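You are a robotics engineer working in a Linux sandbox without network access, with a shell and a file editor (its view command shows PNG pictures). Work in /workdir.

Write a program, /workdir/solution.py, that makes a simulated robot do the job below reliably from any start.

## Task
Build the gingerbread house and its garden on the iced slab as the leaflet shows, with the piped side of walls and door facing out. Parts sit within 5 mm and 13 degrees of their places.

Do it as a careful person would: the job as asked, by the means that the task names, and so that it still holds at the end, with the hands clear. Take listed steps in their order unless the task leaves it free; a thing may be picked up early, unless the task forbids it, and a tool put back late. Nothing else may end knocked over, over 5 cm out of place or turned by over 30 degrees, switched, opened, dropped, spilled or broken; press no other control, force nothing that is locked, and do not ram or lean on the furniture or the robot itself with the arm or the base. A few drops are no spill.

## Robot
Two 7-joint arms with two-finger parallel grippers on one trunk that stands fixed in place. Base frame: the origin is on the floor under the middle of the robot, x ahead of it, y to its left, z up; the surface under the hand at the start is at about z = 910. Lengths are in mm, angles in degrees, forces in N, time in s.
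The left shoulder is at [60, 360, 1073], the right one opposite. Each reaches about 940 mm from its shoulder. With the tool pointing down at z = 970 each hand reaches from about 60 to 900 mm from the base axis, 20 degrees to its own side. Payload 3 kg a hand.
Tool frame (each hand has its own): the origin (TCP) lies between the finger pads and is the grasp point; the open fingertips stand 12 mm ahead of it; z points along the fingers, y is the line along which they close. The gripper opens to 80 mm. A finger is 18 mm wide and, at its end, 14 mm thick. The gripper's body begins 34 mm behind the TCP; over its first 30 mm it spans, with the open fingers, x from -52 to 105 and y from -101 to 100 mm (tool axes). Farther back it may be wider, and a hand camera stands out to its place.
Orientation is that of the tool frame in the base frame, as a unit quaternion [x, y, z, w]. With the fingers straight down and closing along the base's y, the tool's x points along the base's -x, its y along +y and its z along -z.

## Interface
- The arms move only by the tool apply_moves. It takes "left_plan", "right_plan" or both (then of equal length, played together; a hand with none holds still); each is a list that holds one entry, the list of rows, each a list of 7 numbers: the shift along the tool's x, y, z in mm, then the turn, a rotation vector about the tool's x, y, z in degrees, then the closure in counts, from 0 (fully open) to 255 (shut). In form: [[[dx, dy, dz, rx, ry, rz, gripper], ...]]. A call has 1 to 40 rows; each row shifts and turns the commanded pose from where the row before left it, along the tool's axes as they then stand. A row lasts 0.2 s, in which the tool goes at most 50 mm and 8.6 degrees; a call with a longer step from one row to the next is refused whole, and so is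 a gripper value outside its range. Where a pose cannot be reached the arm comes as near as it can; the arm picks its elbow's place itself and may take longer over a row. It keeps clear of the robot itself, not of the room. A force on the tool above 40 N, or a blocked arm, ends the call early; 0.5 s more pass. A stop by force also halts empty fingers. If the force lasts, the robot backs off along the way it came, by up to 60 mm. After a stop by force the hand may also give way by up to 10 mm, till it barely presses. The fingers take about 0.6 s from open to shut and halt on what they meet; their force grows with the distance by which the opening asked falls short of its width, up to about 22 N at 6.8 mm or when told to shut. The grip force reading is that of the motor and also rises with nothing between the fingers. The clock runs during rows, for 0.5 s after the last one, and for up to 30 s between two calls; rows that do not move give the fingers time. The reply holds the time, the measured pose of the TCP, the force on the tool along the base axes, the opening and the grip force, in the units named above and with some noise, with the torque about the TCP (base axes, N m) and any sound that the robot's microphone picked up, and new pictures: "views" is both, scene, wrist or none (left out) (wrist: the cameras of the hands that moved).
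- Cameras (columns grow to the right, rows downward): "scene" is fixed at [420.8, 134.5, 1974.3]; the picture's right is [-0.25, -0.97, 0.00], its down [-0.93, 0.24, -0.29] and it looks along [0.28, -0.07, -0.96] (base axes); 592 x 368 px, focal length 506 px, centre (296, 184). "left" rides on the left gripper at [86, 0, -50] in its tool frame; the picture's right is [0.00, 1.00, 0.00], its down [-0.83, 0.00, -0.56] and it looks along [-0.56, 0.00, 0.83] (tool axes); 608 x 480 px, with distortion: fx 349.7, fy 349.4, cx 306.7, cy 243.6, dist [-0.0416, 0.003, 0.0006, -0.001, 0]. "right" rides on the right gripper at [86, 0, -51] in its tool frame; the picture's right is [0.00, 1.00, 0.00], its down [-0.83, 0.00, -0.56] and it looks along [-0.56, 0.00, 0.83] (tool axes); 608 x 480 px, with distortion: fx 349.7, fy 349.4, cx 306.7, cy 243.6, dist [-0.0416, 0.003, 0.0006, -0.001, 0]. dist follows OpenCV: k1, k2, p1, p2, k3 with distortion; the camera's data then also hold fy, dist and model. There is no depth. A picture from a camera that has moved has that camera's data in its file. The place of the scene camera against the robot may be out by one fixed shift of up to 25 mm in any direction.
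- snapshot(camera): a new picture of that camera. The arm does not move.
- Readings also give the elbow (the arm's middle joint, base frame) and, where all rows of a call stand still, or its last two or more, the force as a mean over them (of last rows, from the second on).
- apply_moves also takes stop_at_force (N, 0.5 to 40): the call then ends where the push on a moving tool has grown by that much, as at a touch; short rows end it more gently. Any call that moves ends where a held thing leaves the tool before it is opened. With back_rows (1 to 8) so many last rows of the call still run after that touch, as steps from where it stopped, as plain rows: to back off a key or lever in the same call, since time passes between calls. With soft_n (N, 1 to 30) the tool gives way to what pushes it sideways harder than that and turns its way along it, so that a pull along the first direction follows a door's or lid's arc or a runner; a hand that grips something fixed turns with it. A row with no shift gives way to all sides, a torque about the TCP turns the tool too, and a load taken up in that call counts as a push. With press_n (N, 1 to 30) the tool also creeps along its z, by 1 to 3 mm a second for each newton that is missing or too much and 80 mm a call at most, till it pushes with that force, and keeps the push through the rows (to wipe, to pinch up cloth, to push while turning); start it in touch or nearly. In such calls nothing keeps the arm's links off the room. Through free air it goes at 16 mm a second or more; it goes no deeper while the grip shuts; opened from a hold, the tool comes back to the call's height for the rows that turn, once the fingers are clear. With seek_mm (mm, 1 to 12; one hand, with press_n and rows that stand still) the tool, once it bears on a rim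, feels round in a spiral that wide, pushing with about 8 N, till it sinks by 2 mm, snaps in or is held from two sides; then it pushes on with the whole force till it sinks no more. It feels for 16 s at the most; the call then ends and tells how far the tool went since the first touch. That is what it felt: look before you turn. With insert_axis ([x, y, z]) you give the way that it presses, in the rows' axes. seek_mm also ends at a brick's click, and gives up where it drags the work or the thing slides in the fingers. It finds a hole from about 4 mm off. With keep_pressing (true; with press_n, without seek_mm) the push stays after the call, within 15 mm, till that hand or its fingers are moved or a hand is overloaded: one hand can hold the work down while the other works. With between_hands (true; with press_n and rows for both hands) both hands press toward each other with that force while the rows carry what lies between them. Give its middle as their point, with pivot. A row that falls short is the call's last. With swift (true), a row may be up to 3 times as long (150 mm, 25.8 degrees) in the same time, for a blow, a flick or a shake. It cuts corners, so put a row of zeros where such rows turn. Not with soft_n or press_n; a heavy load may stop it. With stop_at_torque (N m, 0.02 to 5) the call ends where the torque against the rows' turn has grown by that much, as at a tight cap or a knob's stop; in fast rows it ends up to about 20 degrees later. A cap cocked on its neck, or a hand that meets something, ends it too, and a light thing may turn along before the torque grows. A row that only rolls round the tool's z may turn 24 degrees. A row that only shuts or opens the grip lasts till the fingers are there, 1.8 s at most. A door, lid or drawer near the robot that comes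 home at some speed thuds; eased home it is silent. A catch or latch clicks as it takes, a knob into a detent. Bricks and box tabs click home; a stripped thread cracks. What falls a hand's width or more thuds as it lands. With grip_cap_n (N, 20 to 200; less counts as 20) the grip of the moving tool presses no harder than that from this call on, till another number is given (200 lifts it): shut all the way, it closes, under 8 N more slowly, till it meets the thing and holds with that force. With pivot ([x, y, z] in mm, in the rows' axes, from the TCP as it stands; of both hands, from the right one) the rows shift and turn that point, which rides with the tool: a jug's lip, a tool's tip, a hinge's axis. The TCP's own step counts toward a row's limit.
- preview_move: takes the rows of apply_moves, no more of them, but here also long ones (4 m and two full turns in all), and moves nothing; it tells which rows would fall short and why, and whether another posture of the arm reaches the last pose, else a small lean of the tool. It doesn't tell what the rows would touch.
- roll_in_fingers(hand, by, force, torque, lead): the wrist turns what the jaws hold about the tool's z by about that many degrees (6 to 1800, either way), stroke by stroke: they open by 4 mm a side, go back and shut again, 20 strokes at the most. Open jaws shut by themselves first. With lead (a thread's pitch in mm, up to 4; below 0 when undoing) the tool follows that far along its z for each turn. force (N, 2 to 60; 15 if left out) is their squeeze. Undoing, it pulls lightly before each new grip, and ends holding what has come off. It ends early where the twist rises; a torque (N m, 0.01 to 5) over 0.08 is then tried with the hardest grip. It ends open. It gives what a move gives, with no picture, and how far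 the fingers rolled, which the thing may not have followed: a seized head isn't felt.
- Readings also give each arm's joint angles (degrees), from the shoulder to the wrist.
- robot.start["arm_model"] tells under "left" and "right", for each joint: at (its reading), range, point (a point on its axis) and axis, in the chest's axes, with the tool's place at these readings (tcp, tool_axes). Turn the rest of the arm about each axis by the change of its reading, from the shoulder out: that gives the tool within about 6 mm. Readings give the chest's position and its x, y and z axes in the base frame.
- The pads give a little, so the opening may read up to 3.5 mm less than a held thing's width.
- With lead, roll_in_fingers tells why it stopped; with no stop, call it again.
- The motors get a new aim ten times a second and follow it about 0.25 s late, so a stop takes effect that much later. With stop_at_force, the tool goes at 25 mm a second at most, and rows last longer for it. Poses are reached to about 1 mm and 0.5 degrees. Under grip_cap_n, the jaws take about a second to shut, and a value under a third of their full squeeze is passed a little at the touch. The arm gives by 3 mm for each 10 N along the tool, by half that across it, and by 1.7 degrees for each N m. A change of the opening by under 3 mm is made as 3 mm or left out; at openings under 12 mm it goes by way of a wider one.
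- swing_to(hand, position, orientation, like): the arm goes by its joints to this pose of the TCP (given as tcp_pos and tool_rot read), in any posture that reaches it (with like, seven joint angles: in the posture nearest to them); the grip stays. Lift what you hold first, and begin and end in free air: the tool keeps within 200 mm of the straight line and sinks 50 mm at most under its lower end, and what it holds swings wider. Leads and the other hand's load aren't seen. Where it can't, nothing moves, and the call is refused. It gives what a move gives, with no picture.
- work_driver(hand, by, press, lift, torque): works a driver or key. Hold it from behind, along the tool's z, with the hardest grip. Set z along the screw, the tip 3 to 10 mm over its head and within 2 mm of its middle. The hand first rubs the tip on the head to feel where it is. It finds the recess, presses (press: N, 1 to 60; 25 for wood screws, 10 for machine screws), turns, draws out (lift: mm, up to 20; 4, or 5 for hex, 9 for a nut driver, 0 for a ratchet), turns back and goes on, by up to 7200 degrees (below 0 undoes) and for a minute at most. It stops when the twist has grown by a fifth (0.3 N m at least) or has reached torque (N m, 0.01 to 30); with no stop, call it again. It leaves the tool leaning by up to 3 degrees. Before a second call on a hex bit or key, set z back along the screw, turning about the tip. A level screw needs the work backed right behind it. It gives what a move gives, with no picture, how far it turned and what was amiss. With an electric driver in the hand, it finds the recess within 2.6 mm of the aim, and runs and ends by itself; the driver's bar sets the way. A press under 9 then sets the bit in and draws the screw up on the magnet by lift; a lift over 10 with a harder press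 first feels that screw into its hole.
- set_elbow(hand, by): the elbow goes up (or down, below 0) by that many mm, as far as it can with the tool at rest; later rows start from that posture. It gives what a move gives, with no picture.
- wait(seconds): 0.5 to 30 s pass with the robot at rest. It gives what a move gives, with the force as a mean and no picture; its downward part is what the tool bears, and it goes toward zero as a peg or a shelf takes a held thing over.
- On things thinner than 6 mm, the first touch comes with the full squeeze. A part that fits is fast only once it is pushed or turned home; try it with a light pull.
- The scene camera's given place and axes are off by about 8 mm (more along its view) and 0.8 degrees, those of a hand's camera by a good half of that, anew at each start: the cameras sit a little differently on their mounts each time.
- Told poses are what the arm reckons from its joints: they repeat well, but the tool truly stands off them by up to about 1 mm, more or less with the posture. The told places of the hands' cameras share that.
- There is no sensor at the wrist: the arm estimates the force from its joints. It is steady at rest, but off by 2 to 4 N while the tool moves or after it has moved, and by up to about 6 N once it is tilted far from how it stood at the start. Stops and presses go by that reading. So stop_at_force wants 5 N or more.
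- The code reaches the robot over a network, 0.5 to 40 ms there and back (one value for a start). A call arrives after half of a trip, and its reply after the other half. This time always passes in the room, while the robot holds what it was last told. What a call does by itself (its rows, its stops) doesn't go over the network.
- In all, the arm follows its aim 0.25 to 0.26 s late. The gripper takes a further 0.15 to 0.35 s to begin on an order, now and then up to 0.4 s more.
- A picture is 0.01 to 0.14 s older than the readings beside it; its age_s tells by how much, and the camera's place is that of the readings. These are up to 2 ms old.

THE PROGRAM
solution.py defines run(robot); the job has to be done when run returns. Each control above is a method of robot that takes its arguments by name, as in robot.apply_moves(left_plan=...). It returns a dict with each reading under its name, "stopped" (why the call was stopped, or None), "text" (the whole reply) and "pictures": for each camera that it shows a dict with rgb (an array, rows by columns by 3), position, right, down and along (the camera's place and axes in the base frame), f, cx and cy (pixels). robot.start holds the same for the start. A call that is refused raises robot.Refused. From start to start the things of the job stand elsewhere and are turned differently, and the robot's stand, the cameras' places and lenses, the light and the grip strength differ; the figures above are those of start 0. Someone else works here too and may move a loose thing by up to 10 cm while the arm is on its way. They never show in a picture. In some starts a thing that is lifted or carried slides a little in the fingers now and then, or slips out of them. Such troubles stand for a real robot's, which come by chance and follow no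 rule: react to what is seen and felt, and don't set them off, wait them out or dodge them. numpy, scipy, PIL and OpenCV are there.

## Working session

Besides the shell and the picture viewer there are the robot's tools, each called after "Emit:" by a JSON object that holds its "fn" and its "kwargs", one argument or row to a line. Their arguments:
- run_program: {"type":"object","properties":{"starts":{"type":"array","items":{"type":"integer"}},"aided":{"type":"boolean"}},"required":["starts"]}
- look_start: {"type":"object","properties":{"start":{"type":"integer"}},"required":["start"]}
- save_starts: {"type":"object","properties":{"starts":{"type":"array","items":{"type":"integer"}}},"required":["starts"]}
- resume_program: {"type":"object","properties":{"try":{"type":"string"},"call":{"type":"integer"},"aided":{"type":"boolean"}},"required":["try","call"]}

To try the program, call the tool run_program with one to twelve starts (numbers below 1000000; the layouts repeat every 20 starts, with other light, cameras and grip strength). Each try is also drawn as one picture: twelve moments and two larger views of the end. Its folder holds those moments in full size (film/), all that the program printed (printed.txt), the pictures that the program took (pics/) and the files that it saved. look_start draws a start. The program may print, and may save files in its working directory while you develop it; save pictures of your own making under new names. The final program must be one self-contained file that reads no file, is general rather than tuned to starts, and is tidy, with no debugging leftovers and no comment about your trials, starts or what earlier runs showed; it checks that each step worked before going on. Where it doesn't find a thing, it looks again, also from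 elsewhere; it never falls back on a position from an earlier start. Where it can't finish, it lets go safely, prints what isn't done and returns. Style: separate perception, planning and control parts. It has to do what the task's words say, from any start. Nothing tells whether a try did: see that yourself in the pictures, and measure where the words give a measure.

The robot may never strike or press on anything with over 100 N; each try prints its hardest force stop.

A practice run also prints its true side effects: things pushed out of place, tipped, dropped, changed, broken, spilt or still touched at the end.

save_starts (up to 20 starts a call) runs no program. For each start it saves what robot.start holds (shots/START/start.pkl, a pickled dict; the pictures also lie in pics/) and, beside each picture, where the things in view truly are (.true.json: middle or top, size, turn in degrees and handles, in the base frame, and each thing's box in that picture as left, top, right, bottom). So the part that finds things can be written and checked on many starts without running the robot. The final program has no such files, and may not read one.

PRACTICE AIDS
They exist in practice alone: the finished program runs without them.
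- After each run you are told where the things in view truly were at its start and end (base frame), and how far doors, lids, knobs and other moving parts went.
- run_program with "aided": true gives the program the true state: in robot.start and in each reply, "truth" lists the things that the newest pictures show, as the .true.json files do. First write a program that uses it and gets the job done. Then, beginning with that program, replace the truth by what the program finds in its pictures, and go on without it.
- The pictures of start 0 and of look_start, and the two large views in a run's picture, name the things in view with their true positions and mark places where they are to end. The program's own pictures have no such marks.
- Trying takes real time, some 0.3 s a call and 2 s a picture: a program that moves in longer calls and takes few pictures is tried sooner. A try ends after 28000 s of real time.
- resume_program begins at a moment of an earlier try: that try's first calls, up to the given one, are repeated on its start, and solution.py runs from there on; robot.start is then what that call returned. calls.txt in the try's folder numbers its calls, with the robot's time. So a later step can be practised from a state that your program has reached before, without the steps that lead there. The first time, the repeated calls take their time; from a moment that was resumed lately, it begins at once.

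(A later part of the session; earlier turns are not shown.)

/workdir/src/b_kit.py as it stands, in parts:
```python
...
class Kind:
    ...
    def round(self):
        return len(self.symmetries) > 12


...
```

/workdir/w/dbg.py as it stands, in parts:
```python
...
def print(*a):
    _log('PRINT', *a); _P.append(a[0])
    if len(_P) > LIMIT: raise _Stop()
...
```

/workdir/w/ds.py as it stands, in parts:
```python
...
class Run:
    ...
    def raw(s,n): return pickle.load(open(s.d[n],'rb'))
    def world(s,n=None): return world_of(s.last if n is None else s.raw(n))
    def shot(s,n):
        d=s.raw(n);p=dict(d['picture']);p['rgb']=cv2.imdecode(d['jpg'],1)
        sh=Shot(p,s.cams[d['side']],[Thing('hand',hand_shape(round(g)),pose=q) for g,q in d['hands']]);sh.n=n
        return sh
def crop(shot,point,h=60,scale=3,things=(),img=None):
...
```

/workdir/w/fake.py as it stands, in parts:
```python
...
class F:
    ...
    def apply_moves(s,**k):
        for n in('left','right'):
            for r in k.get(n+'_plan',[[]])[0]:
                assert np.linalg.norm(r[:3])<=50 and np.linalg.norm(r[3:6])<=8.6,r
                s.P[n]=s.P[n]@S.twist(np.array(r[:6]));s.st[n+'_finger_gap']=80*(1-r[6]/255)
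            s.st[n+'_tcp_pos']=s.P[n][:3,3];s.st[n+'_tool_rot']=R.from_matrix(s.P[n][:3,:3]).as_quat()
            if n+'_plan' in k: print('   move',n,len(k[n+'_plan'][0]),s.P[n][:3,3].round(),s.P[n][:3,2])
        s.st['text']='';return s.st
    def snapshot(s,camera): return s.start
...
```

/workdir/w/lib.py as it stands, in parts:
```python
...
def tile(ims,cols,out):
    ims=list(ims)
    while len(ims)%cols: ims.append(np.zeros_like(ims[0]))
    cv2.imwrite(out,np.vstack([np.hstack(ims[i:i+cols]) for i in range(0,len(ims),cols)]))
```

```bash
cd /workdir; grep -E "recognise.*wafer" runs/019_start102/log.txt | sed 's/.*belief-truth/bt/' ; grep -hE "recognise.*wafer" runs/017_start107/log.txt runs/019_start113/log.txt | sed 's/.*belief-truth/bt/'; sed -n '/^59 /,/^72 /p' runs/019_start102/moves.txt | cut -c1-200; cd w; python -c "
from ds import *
r=Run('019_start102')
for n in (27,31,35,39,43):
    T=r.raw(n)['truth']; T=T.get('things',[]) if isinstance(T,dict) else T
    print(n,[t for t in T if 'ridge' in t['name'] or 'wafer' in t['name']])
"
```

```text
bt [-0.29  0.78  0.87] size [13.0, 112.0, 13.0]
bt [-0.47  0.78  0.86] size [13.0, 112.0, 13.0]
bt [-0.28 -0.21 -0.23] size [13.0, 112.0, 13.0]
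bt [-0.02 -0.48 -0.46] size [13.0, 112.0, 13.0]
bt [-0.17 -0.41 -0.  ] size [13.0, 112.0, 13.0]
bt [ 0.02  0.39 -0.57] size [13.0, 112.0, 13.0]
bt [-0.3   0.59  0.45] size [13.0, 112.0, 13.0]
bt [-0.75  0.33 -0.2 ] size [13.0, 112.0, 13.0]
bt [-0.92  0.52 -0.2 ] size [13.0, 112.0, 13.0]
bt [-0.99 -0.4  -0.07] size [13.0, 112.0, 13.0]
bt [-0.91 -0.44 -0.06] size [13.0, 112.0, 13.0]
bt [-0.98 -0.3  -0.42] size [13.0, 112.0, 13.0]
bt [-0.95 -0.5   0.12] size [13.0, 112.0, 13.0]
bt [-0.82 -0.41  0.  ] size [13.0, 112.0, 13.0]
bt [-0.78  0.25 -0.63] size [13.0, 112.0, 13.0]
bt [-0.49  0.3  -0.81] size [13.0, 112.0, 13.0]
bt [0.46 0.18 0.26] size [13.0, 112.0, 13.0]
bt [0.4  0.23 0.43] size [13.0, 112.0, 13.0]
bt [-0.16  0.27  0.94] size [13.0, 112.0, 13.0]
bt [-0.23  0.34  1.11] size [13.0, 112.0, 13.0]
59 right 1 [ 0.  0.  0. -0. -0.  0.] [ 627.4 -152.4 1002.2] [-1.   0.5  0. ] 32.1 0.0 [ 32  14 -12 111   4  55 -18] 
60 right 4 [-0.02  0.11  0.3   0.01  0.09  0.01] [ 627.3 -152.7  977.2] [-1.1  0.8  0.3] 32.1 0.1 [ 32  16 -12 113   3  52 -18] 
61 right 8 [ 0.22  0.02 -0.7   0.09  0.23  0.01] [ 627.3 -153.2  943.2] [ 0.2  0.8 -0.1] 32.1 0.0 [ 31  18 -12 114   4  48 -19] 
62 right 1 [-0.08 -0.06 -0.1  -0.   -0.   -0.  ] [ 627.4 -153.2  943.3] [ 0.2  0.7 -0.1] 11.9 0.1 [ 31  18 -12 114   4  48 -19] 
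63 right 1 [-0.  0.  0. -0. -0. -0.] [ 627.4 -153.2  943.3] [ 0.4  0.7 -0.1] 11.9 0.0 [ 31  18 -12 114   4  48 -19] 
64 right 1 [-0.  0.  0. -0. -0. -0.] [ 627.4 -153.2  943.3] [ 0.3  0.8 -0.2] 11.9 0.1 [ 31  18 -12 114   4  48 -19] 
65 right 1 [-0.  0.  0. -0. -0. -0.] [ 627.4 -153.2  943.3] [ 0.2  0.8 -0.2] 11.9 0.1 [ 31  18 -12 114   4  48 -19] 
66 right 1 [-0.  0.  0. -0. -0. -0.] [ 627.4 -153.2  943.3] [ 0.2  0.8 -0.1] 11.9 0.1 [ 31  18 -12 114   4  48 -19] 
67 right 1 [-0.  0.  0. -0. -0. -0.] [ 627.4 -153.2  943.3] [ 0.1  0.8 -0.2] 11.9 0.0 [ 31  18 -12 114   4  48 -19] 
68 right 1 [-0.  0.  0. -0. -0. -0.] [ 627.4 -153.2  943.3] [ 0.3  0.8 -0.2] 18.1 0.1 [ 31  18 -12 114   4  48 -19] 
69 right 1 [-0.  0.  0. -0. -0. -0.] [ 627.4 -153.2  943.3] [ 0.2  0.7 -0.1] 18.1 0.1 [ 31  18 -12 114   4  48 -19] 
70 right 1 [-0.  0.  0. -0. -0. -0.] [ 627.4 -153.2  943.3] [ 0.3  0.7 -0.2] 31.1 0.1 [ 31  18 -12 114   4  48 -19] 
71 right 1 [-0.  0.  0. -0. -0. -0.] [ 627.4 -153.2  943.3] [ 0.3  0.8 -0.1] 31.1 0.2 [ 31  18 -12 114   4  48 -19] 
72 right 8 [ 0.15 -0.04  0.1  -0.07 -0.14  0.  ] [ 627.2 -152.6 1003.2] [-0.8  0.3 -2. ] 31.1 0.1 [ 31  14 -12 111   3  55 -18] 
27 [{'name': 'wafer roll', 'centre': [628.0, -154.0, 934.0], 'size': [13.0, 112.0, 13.0], 'yaw': -54.0, 'tilt': 0, 'foot_top_z': [928.0, 941.0]}]
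31 [{'name': 'wafer roll', 'centre': [633.0, -160.0, 934.0], 'size': [13.0, 112.0, 13.0], 'yaw': -54.0, 'tilt': 82, 'foot_top_z': [927.0, 941.0]}]
35 [{'name': 'wafer roll', 'centre': [633.0, -160.0, 934.0], 'size': [13.0, 112.0, 13.0], 'yaw': -53.0, 'tilt': 82, 'foot_top_z': [927.0, 941.0]}]
39 [{'name': 'wafer roll', 'centre': [633.0, -161.0, 934.0], 'size': [13.0, 112.0, 13.0], 'yaw': -54.0, 'tilt': 82, 'foot_top_z': [927.0, 941.0]}]
43 [{'name': 'wafer roll', 'centre': [633.0, -161.0, 934.0], 'size': [13.0, 112.0, 13.0], 'yaw': -54.0, 'tilt': 82, 'foot_top_z': [927.0, 941.0]}]
```

```bash
cd /workdir/w; python -c "
from ds import *
r=Run('019_start102');ims=[]
for n in (30,34,38,42):
    w=r.world(n);p=w.parts[8]
    ims.append(cv2.resize(crop(r.shot(n),p.middle,150,3,[]),(700,700),interpolation=cv2.INTER_AREA))
tile(ims,2,'/workdir/pics/v.png')
"
```

```text
(no output)
```

View /workdir/pics/v.png

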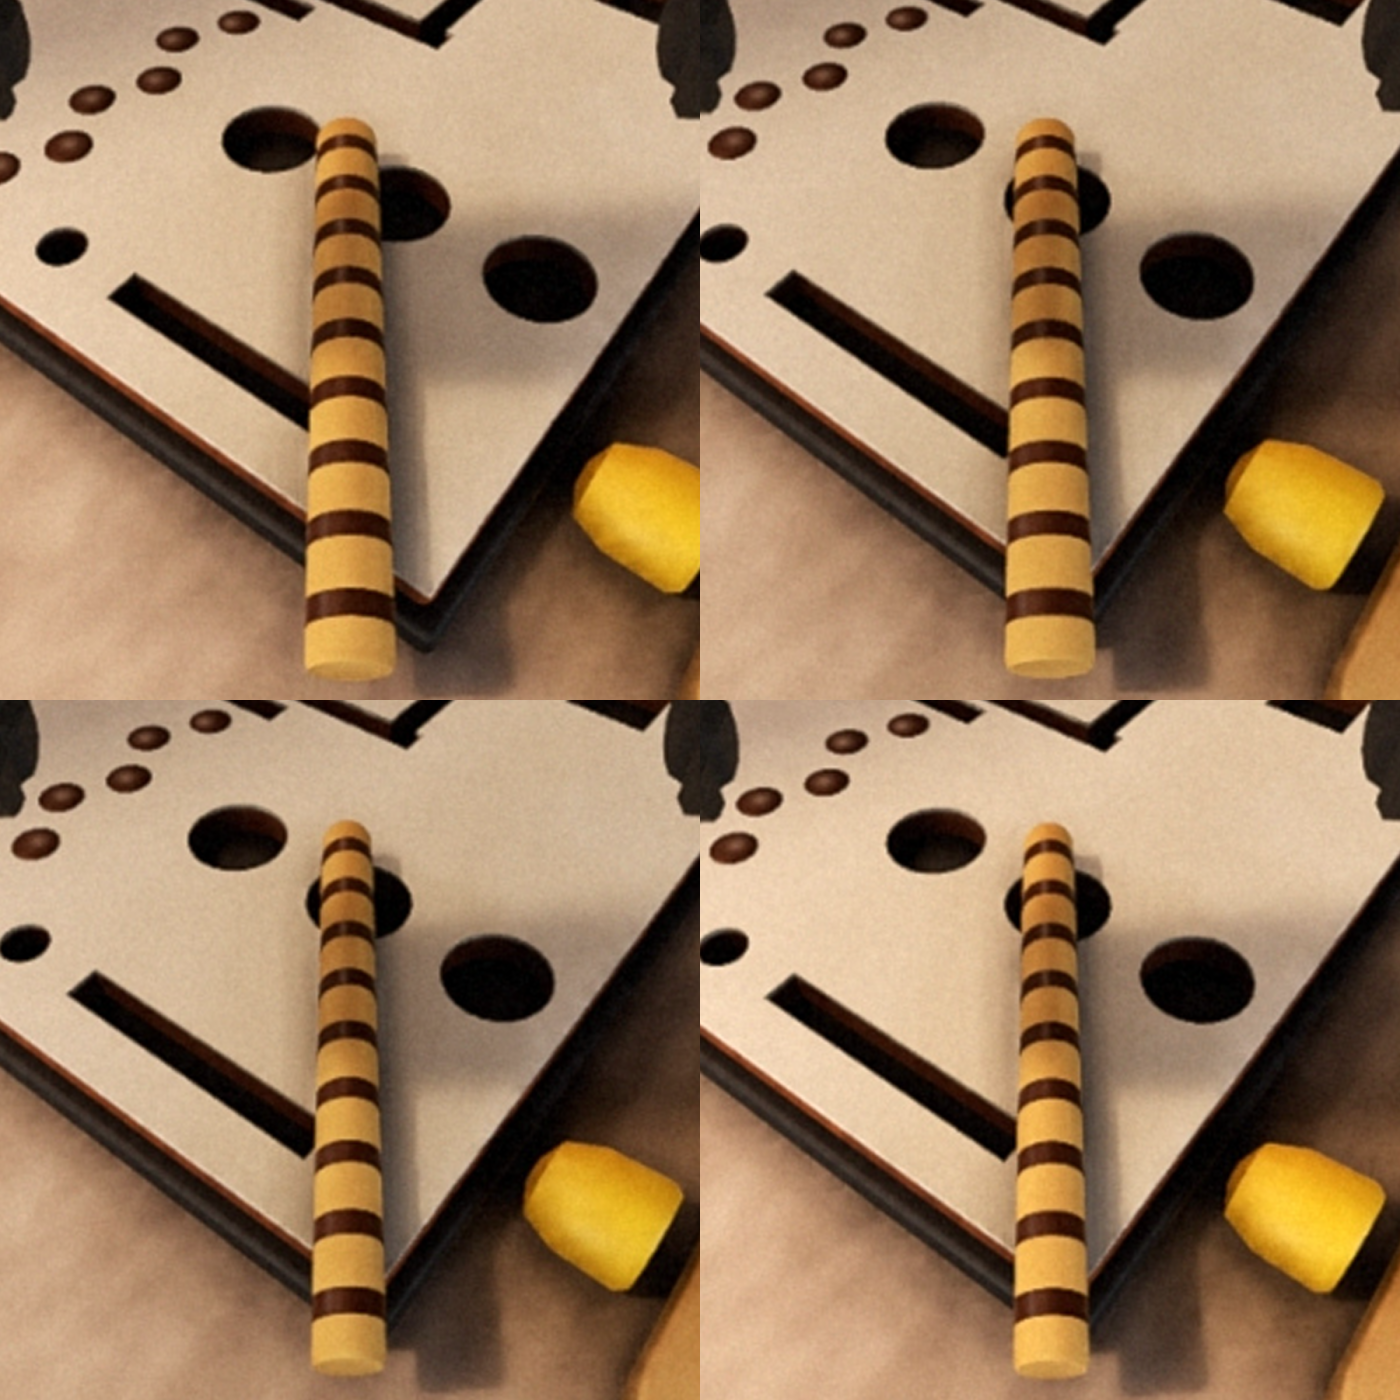

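```bash
cd /workdir; cat w/xgrip.py | head -70; for r in runs/01[3-9]*; do echo == $r; grep -E "opening (left|right) 1[12]\.3|holds.*\(13" $r/log.txt | cut -c1-90 | head -14; done
```

```text
def _close(arm, gap, n=3, **k):
    arm.closure = round(255 * (1 - gap / 80)); o = []
    for _ in range(n):
        st = arm.play([arm.pose], **k); o.append(f"{arm.gap}/{arm.rig.robot.last[arm.side + '_finger_force']}" + ('!' if st else ''))
    return o
def _try(b, part, configs, n):
    shots = b.finder.locate(part)
    t = b.plan(part, parking_goals(part, b.world) if part.home is None else seat_goals(part, b.world.slab)); arm, hold = t.arm, t.pick
    on_part = inverse(part.pose) @ hold.tool
    b.rig.make_way(arm, hold.tool)
    b.finder.confirm(part, shots, b.rig.look_from(arm, hold.tool @ shift(z=-60)))
    tool = part.pose @ on_part
    arm.set_opening(hold.gap); arm.follow([tool @ shift(z=-35)], 12); arm.feel_way(tool, 5)
    for _ in range(n):
        for wide, ask, cap in configs:
            _close(arm, wide, 2, grip_cap_n=cap)
            _log('   CLOSE', wide, ask, cap, *_close(arm, ask, grip_cap_n=cap))
    arm.set_opening(hold.gap)
    arm.back_off()
def _steps(b):
    P = {p.name: p for p in b.world.parts}
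    return [('look', b.finder.survey), ('wafer', _try, b, P['wafer roll'], list(itertools.product((31, 17), (12.3, 11.7), (20, 200))), 6),
            ('stick', _try, b, P['left stick'], [(28, 9.6, 20), (28, 8.2, 20)], 6), ('stick2', _try, b, P['right stick'], [(28, 8.2, 200), (28, 9.6, 200)], 6)]
Builder.steps = _steps
== runs/013_start61
== runs/014_start60
== runs/014_start61
== runs/014_start66
== runs/015_start60
[942 330s]   opening right 12.3 12.2 1.1
== runs/015_start85
[1150 291s]   opening right 12.3 12.4 0.4
[1170 296s]   opening right 12.3 12.7 0.4
[1190 302s]   opening right 12.3 12.4 0.5
== runs/015_start87
== runs/016_start101
[39 61s]   opening right 12.3 11.2 3.3
[41 61s]   holds right True (13, 0.5) 11.2 3.3
[44 61s]   holds right True (13, 0.5) 11.2 3.3
== runs/016_start106
[39 55s]   opening right 12.3 12.4 1.0
[43 55s]   holds right True (13, 0.5) 12.4 1.1
[48 55s]   holds right True (13, 0.5) 12.4 1.0
[598 261s]   opening right 12.3 12.4 0.6
[602 261s]   holds right True (13, 0.5) 12.4 0.7
[607 261s]   holds right True (13, 0.5) 12.4 1.0
[611 261s]   holds right True (13,) 12.4 0.6
[635 286s]   holds right True (13,) 12.4 0.7
== runs/017_start107
[540 253s]   opening right 12.3 12.2 1.1
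[544 253s]   holds right True (13, 0.5) 12.2 1.2
[549 253s]   holds right True (13, 0.5) 12.2 1.2
[553 253s]   holds right True (13,) 12.2 1.1
[574 265s]   holds right True (13,) 12.2 1.1
== runs/017_start111
[42 52s]   opening right 12.3 11.2 4.0
[43 52s]   holds right True (13, 0.5) 11.2 4.3
[46 52s]   holds right True (13, 0.5) 11.2 4.5
== runs/018_start107
== runs/019_start102
[63 62s]   opening right 12.3 11.9 0.0
[67 62s]   holds right False (13, 0.5) 11.9 0.0
[87 67s]   opening right 11.3 11.6 0.0
[91 67s]   holds right False (13, 0.5) 11.6 0.1
[111 78s]   opening right 11.3 11.3 0.1
[115 78s]   holds right False (13, 0.5) 11.3 0.1
[685 251s]   opening right 11.3 10.8 0.0
[689 251s]   holds right False (13, 0.5) 10.8 0.1
[764 304s]   opening right 11.3 11.6 0.1
[768 304s]   holds right False (13, 0.5) 11.6 0.1
[810 325s]   opening right 11.3 11.3 0.4
[814 325s]   holds right False (13, 0.5) 11.3 0.5
== runs/019_start113
[556 177s]   opening right 12.3 12.8 1.8
[560 177s]   holds right True (13, 0.5) 12.8 1.6
[564 177s]   holds right True (13, 0.5) 12.8 1.9
[567 177s]   holds right True (13,) 12.8 2.4
[593 189s]   holds right True (13,) 12.8 1.6
```

```bash
cd /workdir; sed -n 55,75p runs/019_start102/calls.txt | cut -c1-250; for r in runs/01[1-4]*; do echo == $r; head -c 1500 $r/printed.txt; echo; done | cut -c1-220 | head -120
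```

```text
55 139.5 s snapshot
56 145.3 s apply_moves
57 145.3 s snapshot
58 147.8 s apply_moves
59 148.5 s apply_moves
60 149.8 s apply_moves
61 151.9 s apply_moves
62 154.3 s apply_moves
63 155.0 s apply_moves
64 155.7 s apply_moves
65 156.4 s apply_moves
66 157.2 s apply_moves
67 157.9 s apply_moves
68 159.0 s apply_moves
69 159.7 s apply_moves
70 160.7 s apply_moves
71 161.4 s apply_moves
72 163.5 s apply_moves
73 166.6 s apply_moves
74 167.9 s apply_moves
75 167.9 s snapshot
== runs/011_start60
ild
    while steps and persist(steps[0][0], 6, *steps[0][1:]):
                    ~~~~~~~^^^^^^^^^^^^^^^^^^^^^^^^^^^^^^^
  File "solution.py", line 1927, in persist
    if not _persist(what, 4, step, *a): print('FAILED', what)
           ~~~~~~~~^^^^^^^^^^^^^^^^^^^
  File "solution.py", line 1571, in persist
    step(*arguments)
    ~~~~^^^^^^^^^^^^
  File "solution.py", line 1942, in _try
    t = b.plan(part, parking_goals(part, b.world)); arm, hold = t.arm, t.pick
                                                                ^^^^^
AttributeError: 'NoneType' object has no attribute 'arm'

-1 setbacks;

== runs/011_start61
ild
    while steps and persist(steps[0][0], 6, *steps[0][1:]):
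                    ~~~~~~~^^^^^^^^^^^^^^^^^^^^^^^^^^^^^^^
  File "solution.py", line 1927, in persist
    if not _persist(what, 4, step, *a): print('FAILED', what)
           ~~~~~~~~^^^^^^^^^^^^^^^^^^^
  File "solution.py", line 1571, in persist
    step(*arguments)
    ~~~~^^^^^^^^^^^^
  File "solution.py", line 1942, in _try
    t = b.plan(part, parking_goals(part, b.world)); arm, hold = t.arm, t.pick
                                                                ^^^^^
AttributeError: 'NoneType' object has no attribute 'arm'

-1 setbacks;

== runs/012_start60
0 setbacks;

== runs/012_start61
0 setbacks;

== runs/013_start61

== runs/014_start60
0 setbacks;

== runs/014_start61
0 setbacks;

== runs/014_start66
0 setbacks;
```

```bash
cd /workdir; for r in runs/012* runs/013* runs/014*; do echo == $r; grep -E "CLOSE|=====" $r/log.txt | cut -c1-100 | head -60 | awk '{$1="";$2=""; print}' | paste - - ; done
```

```text
== runs/012_start60
  ===== look	  ===== wafer
  CLOSE 12.1 {'grip_cap_n': 200} 12.5/0.6 12.5/0.9 12.5/0.6 12.5/1.0	  CLOSE 12.1 {'grip_cap_n': 200} 12.5/0.1 12.5/0.8 12.5/0.5 12.5/0.4
  CLOSE 12.1 {'grip_cap_n': 200} 12.0/1.9 12.0/1.7 12.0/1.0 12.0/1.0	  CLOSE 12.1 {'grip_cap_n': 200} 12.2/1.0 12.2/0.7 12.2/0.9 12.2/0.7
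  CLOSE 12.1 {'grip_cap_n': 200} 12.5/1.1 12.5/1.5 12.5/1.0 12.5/0.9	  CLOSE 12.1 {'grip_cap_n': 200} 12.0/1.7 12.0/1.1 12.0/0.8 12.0/1.5
  CLOSE 12.1 {'grip_cap_n': 200} 12.2/1.2 12.2/0.9 12.2/1.3 12.2/1.1	  CLOSE 12.1 {'grip_cap_n': 200} 12.5/0.6 12.5/0.8 12.5/0.9 12.5/1.2
  CLOSE 11.6 {'grip_cap_n': 200} 11.8/1.2 12.0/1.9 12.0/1.7 12.0/2.0	  CLOSE 11.6 {'grip_cap_n': 200} 10.2/6.0 10.2/5.9 10.2/5.9 10.2/5.6
  CLOSE 11.6 {'grip_cap_n': 200} 11.8/1.2! 11.8/1.9 11.8/1.9 11.8/1.7	  CLOSE 11.6 {'grip_cap_n': 200} 12.0/1.4 12.0/1.2 12.0/1.3 12.0/1.3
  ===== stick	  CLOSE 9.5 {'grip_cap_n': 20} 12.0/0.0 9.8/1.7 9.8/1.9 9.8/1.8
  CLOSE 9 {'grip_cap_n': 20} 11.0/0.1 8.5/19.7 9.0/0.9 9.0/0.8	  CLOSE 8 {'grip_cap_n': 20} 8.8/3.9 8.8/3.4 8.8/3.2 8.8/3.5
  CLOSE 7 {'grip_cap_n': 20} 7.5/25.6 7.5/25.2 7.5/25.9 7.5/25.6	  CLOSE 0 {'grip_cap_n': 20} 7.5/25.2 7.5/25.4 7.5/25.9 7.5/25.3
  CLOSE 0 {'grip_cap_n': 20} 7.5/25.8 7.5/25.7 7.5/25.4 7.5/25.9	  ===== chimney
  CLOSE 21.5 {'grip_cap_n': 20} 22.0/1.7 22.0/1.8 22.0/1.6 22.0/2.0	  CLOSE 21 {'grip_cap_n': 20} 21.8/4.0 21.8/4.0 21.8/4.0 21.8/3.4
  CLOSE 20 {'grip_cap_n': 20} 21.5/7.8 21.5/7.3 21.5/7.1 21.5/7.4	  CLOSE 19 {'grip_cap_n': 20} 21.5/12.2 21.5/12.1 21.5/12.3 21.5/12.3
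  CLOSE 0 {'grip_cap_n': 20} 21.2/17.1 21.2/17.3 21.2/16.9 21.2/16.9	  ===== fence
  CLOSE 6 {'grip_cap_n': 20} 6.8/37.8 6.8/37.6 6.8/37.2 6.8/37.8	  CLOSE 5 {'grip_cap_n': 20} 7.2/0.0 6.8/10.0 6.8/10.6 6.8/10.3
  CLOSE 0 {'grip_cap_n': 20} 6.8/38.8 6.5/38.5 6.5/39.4 6.5/38.7	
== runs/012_start61
  ===== look	  ===== wafer
  CLOSE 12.1 {'grip_cap_n': 200} 12.3/1.1 12.3/0.9 12.3/0.8 12.3/1.5	  CLOSE 12.1 {'grip_cap_n': 200} 12.4/0.5 12.4/0.8 12.4/0.8 12.4/0.1
  CLOSE 12.1 {'grip_cap_n': 200} 12.8/0.1 12.8/0.6 12.8/0.1 12.8/0.1	  CLOSE 12.1 {'grip_cap_n': 200} 10.9/5.6 10.9/5.2 10.9/5.2 10.9/5.2
  CLOSE 12.1 {'grip_cap_n': 200} 12.2/0.9 12.2/1.2 12.2/1.2 12.2/1.1	  CLOSE 12.1 {'grip_cap_n': 200} 12.4/1.0 12.4/0.6 12.4/1.0 12.4/0.4
  CLOSE 12.1 {'grip_cap_n': 200} 12.6/0.5 12.6/1.0 12.6/0.7 12.6/0.9	  CLOSE 12.1 {'grip_cap_n': 200} 12.0/0.1 12.0/0.1 12.0/0.0 12.0/0.0
  CLOSE 11.6 {'grip_cap_n': 200} 12.0/0.0 12.0/0.0 12.0/0.0 12.0/0.1	  CLOSE 11.6 {'grip_cap_n': 200} 12.0/0.1 12.0/0.1 12.0/0.0 12.0/0.1
  CLOSE 11.6 {'grip_cap_n': 200} 12.0/0.0 12.0/0.1 12.0/0.1 12.0/0.0	  CLOSE 11.6 {'grip_cap_n': 200} 12.0/0.0 12.0/0.1 12.0/0.1 12.0/0.0
  ===== stick	  CLOSE 9.5 {'grip_cap_n': 20} 9.8/3.9 9.8/4.1 9.8/3.5 9.8/4.6
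  CLOSE 9 {'grip_cap_n': 20} 9.2/21.6 9.4/0.1 9.4/0.0 9.4/0.0	  CLOSE 8 {'grip_cap_n': 20} 8.8/8.0 8.8/7.3 8.8/7.9 8.8/7.3
  CLOSE 7 {'grip_cap_n': 20} 8.2/23.7 8.2/22.9 8.2/23.0 8.2/22.7	  CLOSE 0 {'grip_cap_n': 20} 7.9/24.6 7.9/25.2 7.9/24.9 7.9/24.2
  CLOSE 0 {'grip_cap_n': 20} 7.8/26.4 7.8/26.3 7.8/25.7 7.8/25.9	  ===== chimney
  CLOSE 21.5 {'grip_cap_n': 20} 22.1/0.0 22.1/0.1 22.1/0.2 22.1/0.4	  CLOSE 21 {'grip_cap_n': 20} 20.8/36.8! 20.8/36.9 20.8/37.2 20.8/36.7
  CLOSE 20 {'grip_cap_n': 20} 21.6/6.4 21.6/7.1 21.6/6.7 21.6/6.4	  CLOSE 19 {'grip_cap_n': 20} 21.4/11.0 21.4/11.4 21.4/11.1 21.4/11.0
  CLOSE 0 {'grip_cap_n': 20} 21.3/18.3 21.3/18.3 21.1/18.3 21.1/17.5	  ===== fence
  CLOSE 6 {'grip_cap_n': 20} 7.5/0.0 7.5/0.0 7.5/0.0 7.5/0.1	  CLOSE 5 {'grip_cap_n': 20} 6.9/7.2 6.9/7.0 6.9/7.5 6.9/7.8
  CLOSE 0 {'grip_cap_n': 20} 6.8/35.1 6.8/34.8 6.8/34.5 6.8/34.7	
== runs/013_start61
== runs/014_start60
  ===== look	  ===== wafer
  CLOSE 31 12.3 20 12.5/0.6 12.5/0.5 12.5/0.7	  CLOSE 31 12.3 200 12.8/1.2 12.8/1.0 12.8/1.2
  CLOSE 31 11.7 20 12.0/1.1 12.0/1.1 12.0/1.5	  CLOSE 31 11.7 200 10.2/5.7 10.2/5.7 10.2/5.8
  CLOSE 17 12.3 20 12.5/1.7 12.5/0.8 12.5/1.0	  CLOSE 17 12.3 200 12.0/0.9 12.0/1.5 12.0/1.4
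  CLOSE 17 11.7 20 13.0/0.0 13.0/0.0 13.0/0.1	  CLOSE 17 11.7 200 10.2/5.8 10.2/5.6 10.2/5.5
  CLOSE 31 12.3 20 12.8/0.7 12.8/1.4 12.8/1.2	  CLOSE 31 12.3 200 10.8/5.3 10.5/4.9 10.5/4.4
  CLOSE 31 11.7 20 12.0/1.6 12.0/1.2 12.0/1.5	  CLOSE 31 11.7 200 10.2/5.3 10.2/5.9 10.2/6.2
  CLOSE 17 12.3 20 12.5/0.9 12.5/1.0 12.5/1.2	  CLOSE 17 12.3 200 12.0/1.4 12.0/1.3 12.0/1.1
  CLOSE 17 11.7 20 13.0/0.1 13.0/0.1 13.0/0.1	  CLOSE 17 11.7 200 10.2/6.5 10.2/5.1 10.2/5.7
  CLOSE 31 12.3 20 12.5/1.3 12.5/1.7 12.5/1.4	  CLOSE 31 12.3 200 10.8/5.4 10.5/4.4 10.5/4.9
  CLOSE 31 11.7 20 12.0/1.3 12.0/1.3 12.0/1.2	  CLOSE 31 11.7 200 10.2/5.7 10.2/5.4 10.2/5.2
  CLOSE 17 12.3 20 12.5/0.7 12.5/1.0 12.5/1.1	  CLOSE 17 12.3 200 12.0/1.6 12.0/0.8 12.0/1.3
  CLOSE 17 11.7 20 13.0/0.0 13.0/0.0 13.0/0.0	  CLOSE 17 11.7 200 10.2/5.6 10.2/5.8 10.2/6.1
  CLOSE 31 12.3 20 12.5/1.3 12.5/1.4 12.5/1.1	  CLOSE 31 12.3 200 10.5/4.5 10.5/4.4 10.5/4.5
  CLOSE 31 11.7 20 12.0/1.1 12.0/0.8 12.0/1.3	  CLOSE 31 11.7 200 10.2/5.7 10.2/5.8 10.2/6.1
  CLOSE 17 12.3 20 12.5/0.7 12.5/1.1 12.5/1.3	  CLOSE 17 12.3 200 10.8/5.3 10.5/4.6 10.5/4.8
  CLOSE 17 11.7 20 12.0/1.2 12.0/1.9 12.0/1.2	  CLOSE 17 11.7 200 10.2/5.8 10.2/5.5 10.2/5.6
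  CLOSE 31 12.3 20 12.5/1.3 12.5/1.2 12.5/1.5	  CLOSE 31 12.3 200 12.0/1.3 12.0/1.3 12.0/1.2
  CLOSE 31 11.7 20 10.8/7.1 10.5/5.4 10.5/5.9	  CLOSE 31 11.7 200 11.8/1.7 11.8/1.3 11.8/0.8
  CLOSE 17 12.3 20 12.0/1.3 12.0/1.7 12.0/0.5	  CLOSE 17 12.3 200 12.2/1.1 12.2/1.1 12.2/1.2
  CLOSE 17 11.7 20 10.2/6.0 10.2/5.6 10.2/5.8	  CLOSE 17 11.7 200 11.8/1.8 11.8/1.1 11.8/1.8
  CLOSE 31 12.3 20 12.0/1.3 12.0/1.2 12.0/1.4	  CLOSE 31 12.3 200 12.2/1.0 12.2/1.6 12.2/1.2
  CLOSE 31 11.7 20 11.5/1.8! 11.5/1.3 11.5/2.2	  CLOSE 31 11.7 200 12.0/1.8 12.0/1.4 12.0/1.2
  CLOSE 17 12.3 20 12.2/1.3 12.2/1.1 12.2/0.8	  CLOSE 17 12.3 200 12.5/0.7 12.5/1.0 12.5/0.7
  CLOSE 17 11.7 20 11.0/2.9 11.0/3.1 11.0/2.9	  CLOSE 17 11.7 200 11.5/1.7! 11.5/1.4 11.5/2.1
  ===== stick	  CLOSE 28 9.6 20 11.0/0.0 9.8/1.9 9.8/2.4
  CLOSE 28 8.2 20 9.5/8.4 9.5/8.3 9.5/8.1	  CLOSE 28 9.6 20 11.5/0.0 9.8/2.5 9.8/3.1
  CLOSE 28 8.2 20 9.5/9.3 9.5/8.0 9.5/8.8	  CLOSE 28 9.6 20 9.8/2.7 9.8/3.0 9.8/2.8
  CLOSE 28 8.2 20 9.2/8.5 9.2/8.2 9.2/7.9	  CLOSE 28 9.6 20 15.5/0.2 14.0/0.0 10.0/0.0
  CLOSE 28 8.2 20 9.5/5.6 9.5/5.5 9.5/5.4	  CLOSE 28 9.6 20 11.5/0.0 9.8/0.6 9.8/0.9
== runs/014_start61
  ===== look	  ===== wafer
  CLOSE 31 12.3 20 12.3/1.2 12.3/0.9 12.3/1.0	  CLOSE 31 12.3 200 12.4/0.7 12.4/0.9 12.4/0.4
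  CLOSE 31 11.7 20 11.8/1.3 11.8/2.0 11.8/1.5	  CLOSE 31 11.7 200 10.7/5.7 10.7/5.9 10.7/6.3
  CLOSE 17 12.3 20 10.9/5.9 10.8/4.8 10.8/5.4	  CLOSE 17 12.3 200 12.2/1.6 12.2/1.8 12.2/1.0
  CLOSE 17 11.7 20 11.7/2.5! 11.7/1.8 11.7/2.1	  CLOSE 17 11.7 200 8.8/25.5 11.2/0.1 11.2/0.0
  CLOSE 31 12.3 20 12.6/0.0 12.6/0.1 12.6/0.1	  CLOSE 31 12.3 200 12.6/0.1 12.6/0.0 12.6/0.0
  CLOSE 31 11.7 20 12.2/0.0 12.2/0.0 12.2/0.1	  CLOSE 31 11.7 200 12.2/0.1 12.2/0.0 12.2/0.1
  CLOSE 17 12.3 20 12.2/0.0 12.2/0.1 12.2/0.0	  CLOSE 17 12.3 200 12.2/0.1 12.2/0.1 12.2/0.0
  CLOSE 17 11.7 20 12.2/0.0 12.2/0.1 12.2/0.1	  CLOSE 17 11.7 200 12.2/0.0 12.2/0.1 12.2/0.1
  CLOSE 31 12.3 20 12.2/0.2 12.2/0.0 12.2/0.0	  CLOSE 31 12.3 200 12.2/0.1 12.2/0.0 12.2/0.0
  CLOSE 31 11.7 20 11.2/0.1 11.2/0.1 11.2/0.0	  CLOSE 31 11.7 200 11.2/0.1 11.2/0.0 11.2/0.0
  CLOSE 17 12.3 20 12.3/0.0 12.3/0.1 12.3/0.1	  CLOSE 17 12.3 200 12.3/0.1 12.3/0.1 12.3/0.0
  CLOSE 17 11.7 20 12.3/0.0 12.3/0.1 12.3/0.1	  CLOSE 17 11.7 200 11.2/0.1 11.2/0.0 11.2/0.1
  CLOSE 31 12.3 20 12.4/0.0 12.4/0.0 12.4/0.0	  CLOSE 31 12.3 200 12.4/0.0 12.4/0.0 12.4/0.0
  CLOSE 31 11.7 20 11.7/0.1 11.7/0.0 11.7/0.0	  CLOSE 31 11.7 200 11.7/0.0 11.7/0.1 11.7/0.1
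  CLOSE 17 12.3 20 12.8/0.0 12.8/0.1 12.8/0.1	  CLOSE 17 12.3 200 12.8/0.0 12.8/0.0 12.8/0.0
  CLOSE 17 11.7 20 11.7/0.1 11.7/0.1 11.7/0.0	  CLOSE 17 11.7 200 11.7/0.1 11.7/0.1 11.7/0.0
  CLOSE 31 12.3 20 12.2/0.1 12.2/0.0 12.2/0.0	  CLOSE 31 12.3 200 12.2/0.2 12.2/0.1 12.2/0.0
  CLOSE 31 11.7 20 11.2/0.1 11.2/0.0 11.2/0.2	  CLOSE 31 11.7 200 11.2/0.0 11.2/0.1 11.2/0.0
  CLOSE 17 12.3 20 12.2/0.1 12.2/0.1 12.2/0.0	  CLOSE 17 12.3 200 12.2/0.1 12.2/0.1 12.2/0.1
  CLOSE 17 11.7 20 11.2/0.0 11.2/0.1 11.2/0.1	  CLOSE 17 11.7 200 11.2/0.1 11.2/0.0 11.2/0.1
  CLOSE 31 12.3 20 12.2/0.0 12.2/0.0 12.2/0.0	  CLOSE 31 12.3 200 12.2/0.1 12.2/0.0 12.2/0.0
  CLOSE 31 11.7 20 11.2/0.2 11.2/0.0 11.2/0.0	  CLOSE 31 11.7 200 11.2/0.1 11.2/0.1 11.2/0.0
  CLOSE 17 12.3 20 12.2/0.0 12.2/0.0 12.2/0.1	  CLOSE 17 12.3 200 12.2/0.1 12.2/0.1 12.2/0.1
  CLOSE 17 11.7 20 11.2/0.0 11.2/0.1 11.2/0.2	  CLOSE 17 11.7 200 11.2/0.1 11.2/0.1 11.2/0.0
  ===== stick	  CLOSE 28 9.6 20 9.8/3.1 9.8/3.2 9.8/2.8
  CLOSE 28 8.2 20 9.4/8.3 9.4/8.5 9.4/8.1	  CLOSE 28 9.6 20 12.4/0.1 10.5/0.1 10.5/0.0
  CLOSE 28 8.2 20 8.7/19.8 8.7/19.6 8.7/20.2	  CLOSE 28 9.6 20 9.8/0.0 9.8/0.1 9.8/0.0
  CLOSE 28 8.2 20 9.0/5.4 9.0/4.8 9.0/5.3	  CLOSE 28 9.6 20 10.0/0.0 10.0/0.0 10.0/0.0
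  CLOSE 28 8.2 20 9.2/4.0 9.2/3.9 9.2/4.0	  CLOSE 28 9.6 20 10.0/0.0 10.0/0.1 10.0/0.1
== runs/014_start66
  ===== look	  ===== wafer
  CLOSE 31 12.3 20 11.9/1.3 11.9/1.5 11.9/1.6	  CLOSE 31 12.3 200 12.2/1.0 12.2/0.9 12.2/1.0
  CLOSE 31 11.7 20 11.6/2.0! 11.6/1.9 11.6/2.3	  CLOSE 31 11.7 200 11.9/1.1 11.9/1.4 11.9/1.9
  CLOSE 17 12.3 20 12.2/1.2 12.2/0.7 12.2/0.8	  CLOSE 17 12.3 200 12.5/1.0 12.5/0.9 12.5/1.5
  CLOSE 17 11.7 20 11.2/2.9 11.2/2.7 11.2/3.1	  CLOSE 17 11.7 200 11.6/2.0! 11.6/2.1 11.6/2.4
  CLOSE 31 12.3 20 14.9/0.0 11.9/1.3 11.9/1.8	  CLOSE 31 12.3 200 12.2/0.9 12.2/1.6 12.2/1.0
  CLOSE 31 11.7 20 10.6/6.8 10.6/6.2 10.6/5.6	  CLOSE 31 11.7 200 11.9/1.5 11.9/1.4 11.9/2.0
  CLOSE 17 12.3 20 12.2/1.1 12.2/1.2 12.2/1.0	  CLOSE 17 12.3 200 12.2/0.5 12.2/0.6 12.2/0.6
  CLOSE 17 11.7 20 13.2/0.0 13.2/0.1 13.2/0.1	  CLOSE 17 11.7 200 11.6/1.3 11.6/1.7! 11.6/1.6
  CLOSE 31 12.3 20 12.2/2.2 11.9/0.8 11.9/1.4	  CLOSE 31 12.3 200 12.2/0.7 12.2/1.1 12.2/0.8
  CLOSE 31 11.7 20 11.6/2.1! 11.6/2.1 11.6/1.9	  CLOSE 31 11.7 200 11.9/1.7 11.9/1.4 11.9/1.5
  CLOSE 17 12.3 20 12.2/1.0 12.2/0.6 12.2/1.3	  CLOSE 17 12.3 200 12.5/0.7 12.5/0.4 12.5/0.9
  CLOSE 17 11.7 20 11.2/3.2 11.2/3.4 11.2/3.5	  CLOSE 17 11.7 200 11.6/1.8! 11.6/2.1 11.6/2.0
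  CLOSE 31 12.3 20 11.9/1.5 11.9/1.6 11.9/1.1	  CLOSE 31 12.3 200 12.2/1.0 12.2/0.9 12.2/1.3
  CLOSE 31 11.7 20 11.6/2.1 11.6/1.8! 11.6/1.9	  CLOSE 31 11.7 200 10.2/6.9 10.2/7.2 10.2/6.6
  CLOSE 17 12.3 20 12.5/0.8 12.5/1.1 12.5/1.1	  CLOSE 17 12.3 200 12.5/0.0 12.5/0.9 12.5/0.9
  CLOSE 17 11.7 20 11.9/1.7 11.9/2.0 11.9/1.6	  CLOSE 17 11.7 200 10.6/5.9 10.6/6.1 10.6/6.1
  CLOSE 31 12.3 20 12.5/0.9 12.5/0.0 12.5/0.8	  CLOSE 31 12.3 200 12.5/0.8 12.5/0.3 12.5/0.7
  CLOSE 31 11.7 20 11.9/1.3 11.9/1.7 11.9/1.4	  CLOSE 31 11.7 200 10.6/5.9 10.6/5.9 10.6/6.2
  CLOSE 17 12.3 20 12.5/0.6 12.5/0.3 12.5/0.8	  CLOSE 17 12.3 200 9.9/26.3 11.9/0.1 11.9/0.2
  CLOSE 17 11.7 20 12.9/0.0 12.9/0.1 12.9/0.2	  CLOSE 17 11.7 200 11.9/0.0 11.9/0.0 11.9/0.0
  CLOSE 31 12.3 20 11.9/0.1 11.9/0.1 11.9/0.1	  CLOSE 31 12.3 200 11.9/0.0 11.9/0.2 11.9/0.1
  CLOSE 31 11.7 20 11.9/0.0 11.9/0.0 11.9/0.1	  CLOSE 31 11.7 200 11.9/0.0 11.9/0.0 11.9/0.0
  CLOSE 17 12.3 20 11.9/0.0 11.9/0.0 11.9/0.0	  CLOSE 17 12.3 200 11.9/0.2 11.9/0.0 11.9/0.1
  CLOSE 17 11.7 20 12.9/0.0 12.9/0.1 12.9/0.1	  CLOSE 17 11.7 200 11.9/0.1 11.9/0.0 11.9/0.1
  ===== stick	  CLOSE 28 9.6 20 9.9/3.2 9.9/2.9 9.9/3.3
  CLOSE 28 8.2 20 9.6/8.0 9.6/7.7 9.6/8.3	  CLOSE 28 9.6 20 9.9/2.5 9.9/2.6 9.9/2.4
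  CLOSE 28 8.2 20 9.6/8.4 9.6/8.1 9.6/8.1	  CLOSE 28 9.6 20 11.6/0.1 9.9/2.4 9.9/1.7
  CLOSE 28 8.2 20 9.2/8.0 9.2/8.1 9.2/7.8	  CLOSE 28 9.6 20 12.2/0.0 14.2/0.1 10.2/0.1
  CLOSE 28 8.2 20 8.9/24.5 8.9/25.1 8.9/24.6	  CLOSE 28 9.6 20 11.9/0.0 9.9/0.0 9.9/0.1
```

```bash
cd /workdir; cp solution.py /tmp/solution_dev.py; cat > solution.py <<'E'
import numpy as np
def run(robot):
    def call(gap, dz=0, n=1, cap=20):
        r = robot.apply_moves(right_plan=[[[0,0,dz,0,0,0,round(255*(1-gap/80))]]*n], grip_cap_n=cap)
        return f"{r['t']:.1f}:{r['right_finger_gap']}/{r['right_finger_force']}" + ('!' + r['stopped'][:60] if r['stopped'] else ''), r
    for ask in (12.3, 11.3, 10.3, 9.3):
        o = [call(ask) for _ in range(5)]
        print(ask, *[a for a, _ in o])
        robot.snapshot(camera='right')
        if o[-1][1]['right_finger_force'] > 0.5: break
    print('lift', call(ask, -4, 5)[0], call(ask)[0]); robot.snapshot(camera='right')
    print('down', call(ask, 4, 5)[0], call(31)[0], call(31, -10, 6)[0]); robot.snapshot(camera='right')
E
```

```text
(no output)
```

Emit:
{"fn": "resume_program", "kwargs": {
  "try": "019_start102",
  "call": 61
}}

```text
start 102: the program ran to its end; ended at 172 s after 25 calls; force stops 0; side effects: none; picture: runs/020_start102/film.png
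truly, at the start (base frame, mm): iced cake slab middle [722.0, -63.0, 919.0], turned -91.0 degrees; plain gable wall middle [860.0, 339.0, 968.0], turned -84.0 degrees; star gable wall middle [815.0, 334.0, 968.0], turned -84.0 degrees; gingerbread side wall middle [770.0, 329.0, 950.0], turned -84.0 degrees; gingerbread roof panel middle [825.0, -280.0, 944.0], turned -90.0 degrees; gingerbread fence middle [681.0, 319.0, 941.0], turned -84.0 degrees; peppermint stick middle [717.0, -275.0, 953.0], turned -90.0 degrees; gingerbread side wall middle [725.0, 324.0, 950.0], turned -84.0 degrees; gingerbread roof panel middle [825.0, -365.0, 944.0], turned -90.0 degrees; gingerbread fence middle [636.0, 314.0, 941.0], turned -84.0 degrees; peppermint stick middle [717.0, -325.0, 953.0], turned -90.0 degrees; wafer roll middle [628.0, -154.0, 934.0], turned -54.0 degrees; chocolate door middle [725.0, 188.0, 947.0], turned -84.0 degrees; gingerbread chimney middle [717.0, -455.0, 977.0], turned -90.0 degrees; green tree biscuit middle [874.0, 205.0, 956.0], turned -84.0 degrees; white tree biscuit middle [800.0, 196.0, 961.0], turned -84.0 degrees
truly, at the end (base frame, mm): iced cake slab middle [722.0, -63.0, 919.0], turned -91.0 degrees; plain gable wall middle [860.0, 339.0, 968.0], turned -84.0 degrees; star gable wall middle [815.0, 334.0, 968.0], turned -84.0 degrees; gingerbread side wall middle [770.0, 329.0, 950.0], turned -84.0 degrees; gingerbread roof panel middle [825.0, -280.0, 944.0], turned -90.0 degrees; gingerbread fence middle [681.0, 319.0, 941.0], turned -84.0 degrees; peppermint stick middle [717.0, -275.0, 953.0], turned -90.0 degrees; gingerbread side wall middle [725.0, 324.0, 950.0], turned -84.0 degrees; gingerbread roof panel middle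 [825.0, -365.0, 944.0], turned -90.0 degrees; gingerbread fence middle [636.0, 314.0, 941.0], turned -84.0 degrees; peppermint stick middle [717.0, -325.0, 953.0], turned -90.0 degrees; wafer roll middle [628.0, -153.0, 934.0], turned -54.0 degrees; chocolate door middle [725.0, 188.0, 947.0], turned -84.0 degrees; gingerbread chimney middle [717.0, -455.0, 977.0], turned -90.0 degrees; green tree biscuit middle [874.0, 205.0, 956.0], turned -84.0 degrees; white tree biscuit middle [800.0, 196.0, 961.0], turned -84.0 degrees
12.3 154.3:11.9/0.0 155.0:11.9/0.1 155.7:11.9/0.1 156.4:11.9/0.1 157.2:11.9/0.0
11.3 157.9:11.9/0.0 158.7:11.9/0.0 159.4:11.9/0.0 160.1:11.9/0.0 160.8:11.9/0.0
10.3 162.1:10.8/1.8 162.8:10.8/2.4 163.6:10.8/1.9 164.3:10.8/2.0 165.0:10.8/2.2
lift 166.6:10.8/2.1 167.3:10.8/2.1
down 168.8:10.8/2.8 169.8:30.8/0.0 171.5:30.8/0.0
```

```bash
cd /workdir; cat > solution.py <<'E'
import numpy as np
def run(robot):
    def call(gap, dz=0, n=1, cap=20):
        r = robot.apply_moves(right_plan=[[[0,0,dz,0,0,0,round(255*(1-gap/80))]]*n], grip_cap_n=cap)
        return f"{r['t']:.1f}:{r['right_finger_gap']}/{r['right_finger_force']}" + ('!' + r['stopped'][:60] if r['stopped'] else ''), r
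    call(31, 0, 3)
    for k in range(14):
        out = []
        for wide, ask in ((31, 12.3), (15.6, 12.3)):
            call(wide); call(wide)
            o = [call(ask) for _ in range(2)]
            out += ['|', *[a for a, _ in o]]
        print(*out)
    print(call(31)[0], call(31, -10, 6)[0])
E
```

```text
(no output)
```

Emit:
{"fn": "resume_program", "kwargs": {
  "try": "019_start102",
  "call": 61
}}

```text
start 102: the program ran to its end; ended at 264 s after 115 calls; force stops 0; side effects: none; picture: runs/021_start102/film.png
truly, at the start (base frame, mm): iced cake slab middle [722.0, -63.0, 919.0], turned -91.0 degrees; plain gable wall middle [860.0, 339.0, 968.0], turned -84.0 degrees; star gable wall middle [815.0, 334.0, 968.0], turned -84.0 degrees; gingerbread side wall middle [770.0, 329.0, 950.0], turned -84.0 degrees; gingerbread roof panel middle [825.0, -280.0, 944.0], turned -90.0 degrees; gingerbread fence middle [681.0, 319.0, 941.0], turned -84.0 degrees; peppermint stick middle [717.0, -275.0, 953.0], turned -90.0 degrees; gingerbread side wall middle [725.0, 324.0, 950.0], turned -84.0 degrees; gingerbread roof panel middle [825.0, -365.0, 944.0], turned -90.0 degrees; gingerbread fence middle [636.0, 314.0, 941.0], turned -84.0 degrees; peppermint stick middle [717.0, -325.0, 953.0], turned -90.0 degrees; wafer roll middle [628.0, -154.0, 934.0], turned -54.0 degrees; chocolate door middle [725.0, 188.0, 947.0], turned -84.0 degrees; gingerbread chimney middle [717.0, -455.0, 977.0], turned -90.0 degrees; green tree biscuit middle [874.0, 205.0, 956.0], turned -84.0 degrees; white tree biscuit middle [800.0, 196.0, 961.0], turned -84.0 degrees
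truly, at the end (base frame, mm): iced cake slab middle [722.0, -63.0, 919.0], turned -91.0 degrees; plain gable wall middle [860.0, 339.0, 968.0], turned -84.0 degrees; star gable wall middle [815.0, 334.0, 968.0], turned -84.0 degrees; gingerbread side wall middle [770.0, 329.0, 950.0], turned -84.0 degrees; gingerbread roof panel middle [825.0, -280.0, 944.0], turned -90.0 degrees; gingerbread fence middle [681.0, 319.0, 941.0], turned -84.0 degrees; peppermint stick middle [717.0, -275.0, 953.0], turned -90.0 degrees; gingerbread side wall middle [725.0, 324.0, 950.0], turned -84.0 degrees; gingerbread roof panel middle [825.0, -365.0, 944.0], turned -90.0 degrees; gingerbread fence middle [636.0, 314.0, 941.0], turned -84.0 degrees; peppermint stick middle [717.0, -325.0, 953.0], turned -90.0 degrees; wafer roll middle [628.0, -154.0, 934.0], turned -54.0 degrees; chocolate door middle [725.0, 188.0, 947.0], turned -84.0 degrees; gingerbread chimney middle [717.0, -455.0, 977.0], turned -90.0 degrees; green tree biscuit middle [874.0, 205.0, 956.0], turned -84.0 degrees; white tree biscuit middle [800.0, 196.0, 961.0], turned -84.0 degrees
| 156.8:11.9/0.1 157.5:11.9/0.0 | 160.7:11.9/0.1 161.4:11.9/0.0
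| 164.6:12.4/0.1 165.3:12.4/0.0 | 168.4:12.4/0.0 169.2:12.4/0.0
| 172.3:12.4/0.1 173.1:12.4/0.2 | 176.2:12.4/0.1 176.9:12.4/0.0
| 180.1:12.4/0.0 180.8:12.4/0.1 | 184.0:12.4/0.1 184.7:12.4/0.0
| 187.7:12.4/0.0 188.4:12.4/0.0 | 191.6:12.4/0.1 192.3:12.4/0.1
| 195.3:12.2/0.5 196.0:12.2/0.0 | 199.1:12.2/0.0 199.9:12.2/0.0
| 203.0:12.2/0.0 203.8:12.2/0.0 | 206.9:12.2/0.0 207.6:12.2/0.0
| 210.8:12.4/0.2 211.5:12.4/0.0 | 214.7:12.4/0.0 215.4:12.4/0.2
| 218.6:12.4/0.0 219.3:12.4/0.0 | 222.4:12.4/0.1 223.2:12.4/0.0
| 226.3:12.4/0.1 227.1:12.4/0.1 | 230.2:12.4/0.0 230.9:12.4/0.2
| 234.1:12.4/0.0 234.8:12.4/0.1 | 238.0:12.4/0.1 238.7:12.4/0.0
| 241.9:12.7/0.1 242.6:12.7/0.0 | 245.8:12.7/0.0 246.5:12.7/0.1
| 249.4:12.2/0.0 250.2:12.2/0.0 | 253.3:12.2/0.0 254.0:12.2/0.1
| 257.0:12.2/0.0 257.7:12.2/0.1 | 260.9:12.2/0.1 261.6:12.2/0.0
262.7:31.3/0.1 264.4:31.3/0.1
```

```bash
cd /workdir; ls runs/020_start102/pics runs/019_start102/pics | head -30; cd w; python -c "
from ds import *
import glob
r=Run('019_start102');a=np.uint8(r.shot(30).rgb[:,:,::-1])
fs=sorted(glob.glob('/workdir/runs/020_start102/pics/*right*.png')+glob.glob('/workdir/runs/020_start102/pics/*right*.jpg'));print(fs)
ims=[a]+[cv2.imread(f) for f in fs[-5:]]
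tile([cv2.resize(cv2.rotate(i[40:440,204:404],cv2.ROTATE_180),None,fx=1.6,fy=1.6,interpolation=cv2.INTER_CUBIC) for i in ims],6,'/workdir/pics/v.png')
"
```

```text
runs/019_start102/pics:
000_left.json
000_left.png
000_right.json
000_right.png
000_scene.json
000_scene.png
003_left.json
003_left.png
005_left.json
005_left.png
008_left.json
008_left.png
010_left.json
010_left.png
014_right.json
014_right.png
017_right.json
017_right.png
019_right.json
019_right.png
022_right.json
022_right.png
024_left.json
024_left.png
027_left.json
027_left.png
030_right.json
030_right.png
032_right.json
['/workdir/runs/020_start102/pics/085_right.png', '/workdir/runs/020_start102/pics/091_right.png', '/workdir/runs/020_start102/pics/098_right.png', '/workdir/runs/020_start102/pics/101_right.png', '/workdir/runs/020_start102/pics/106_right.png']
```

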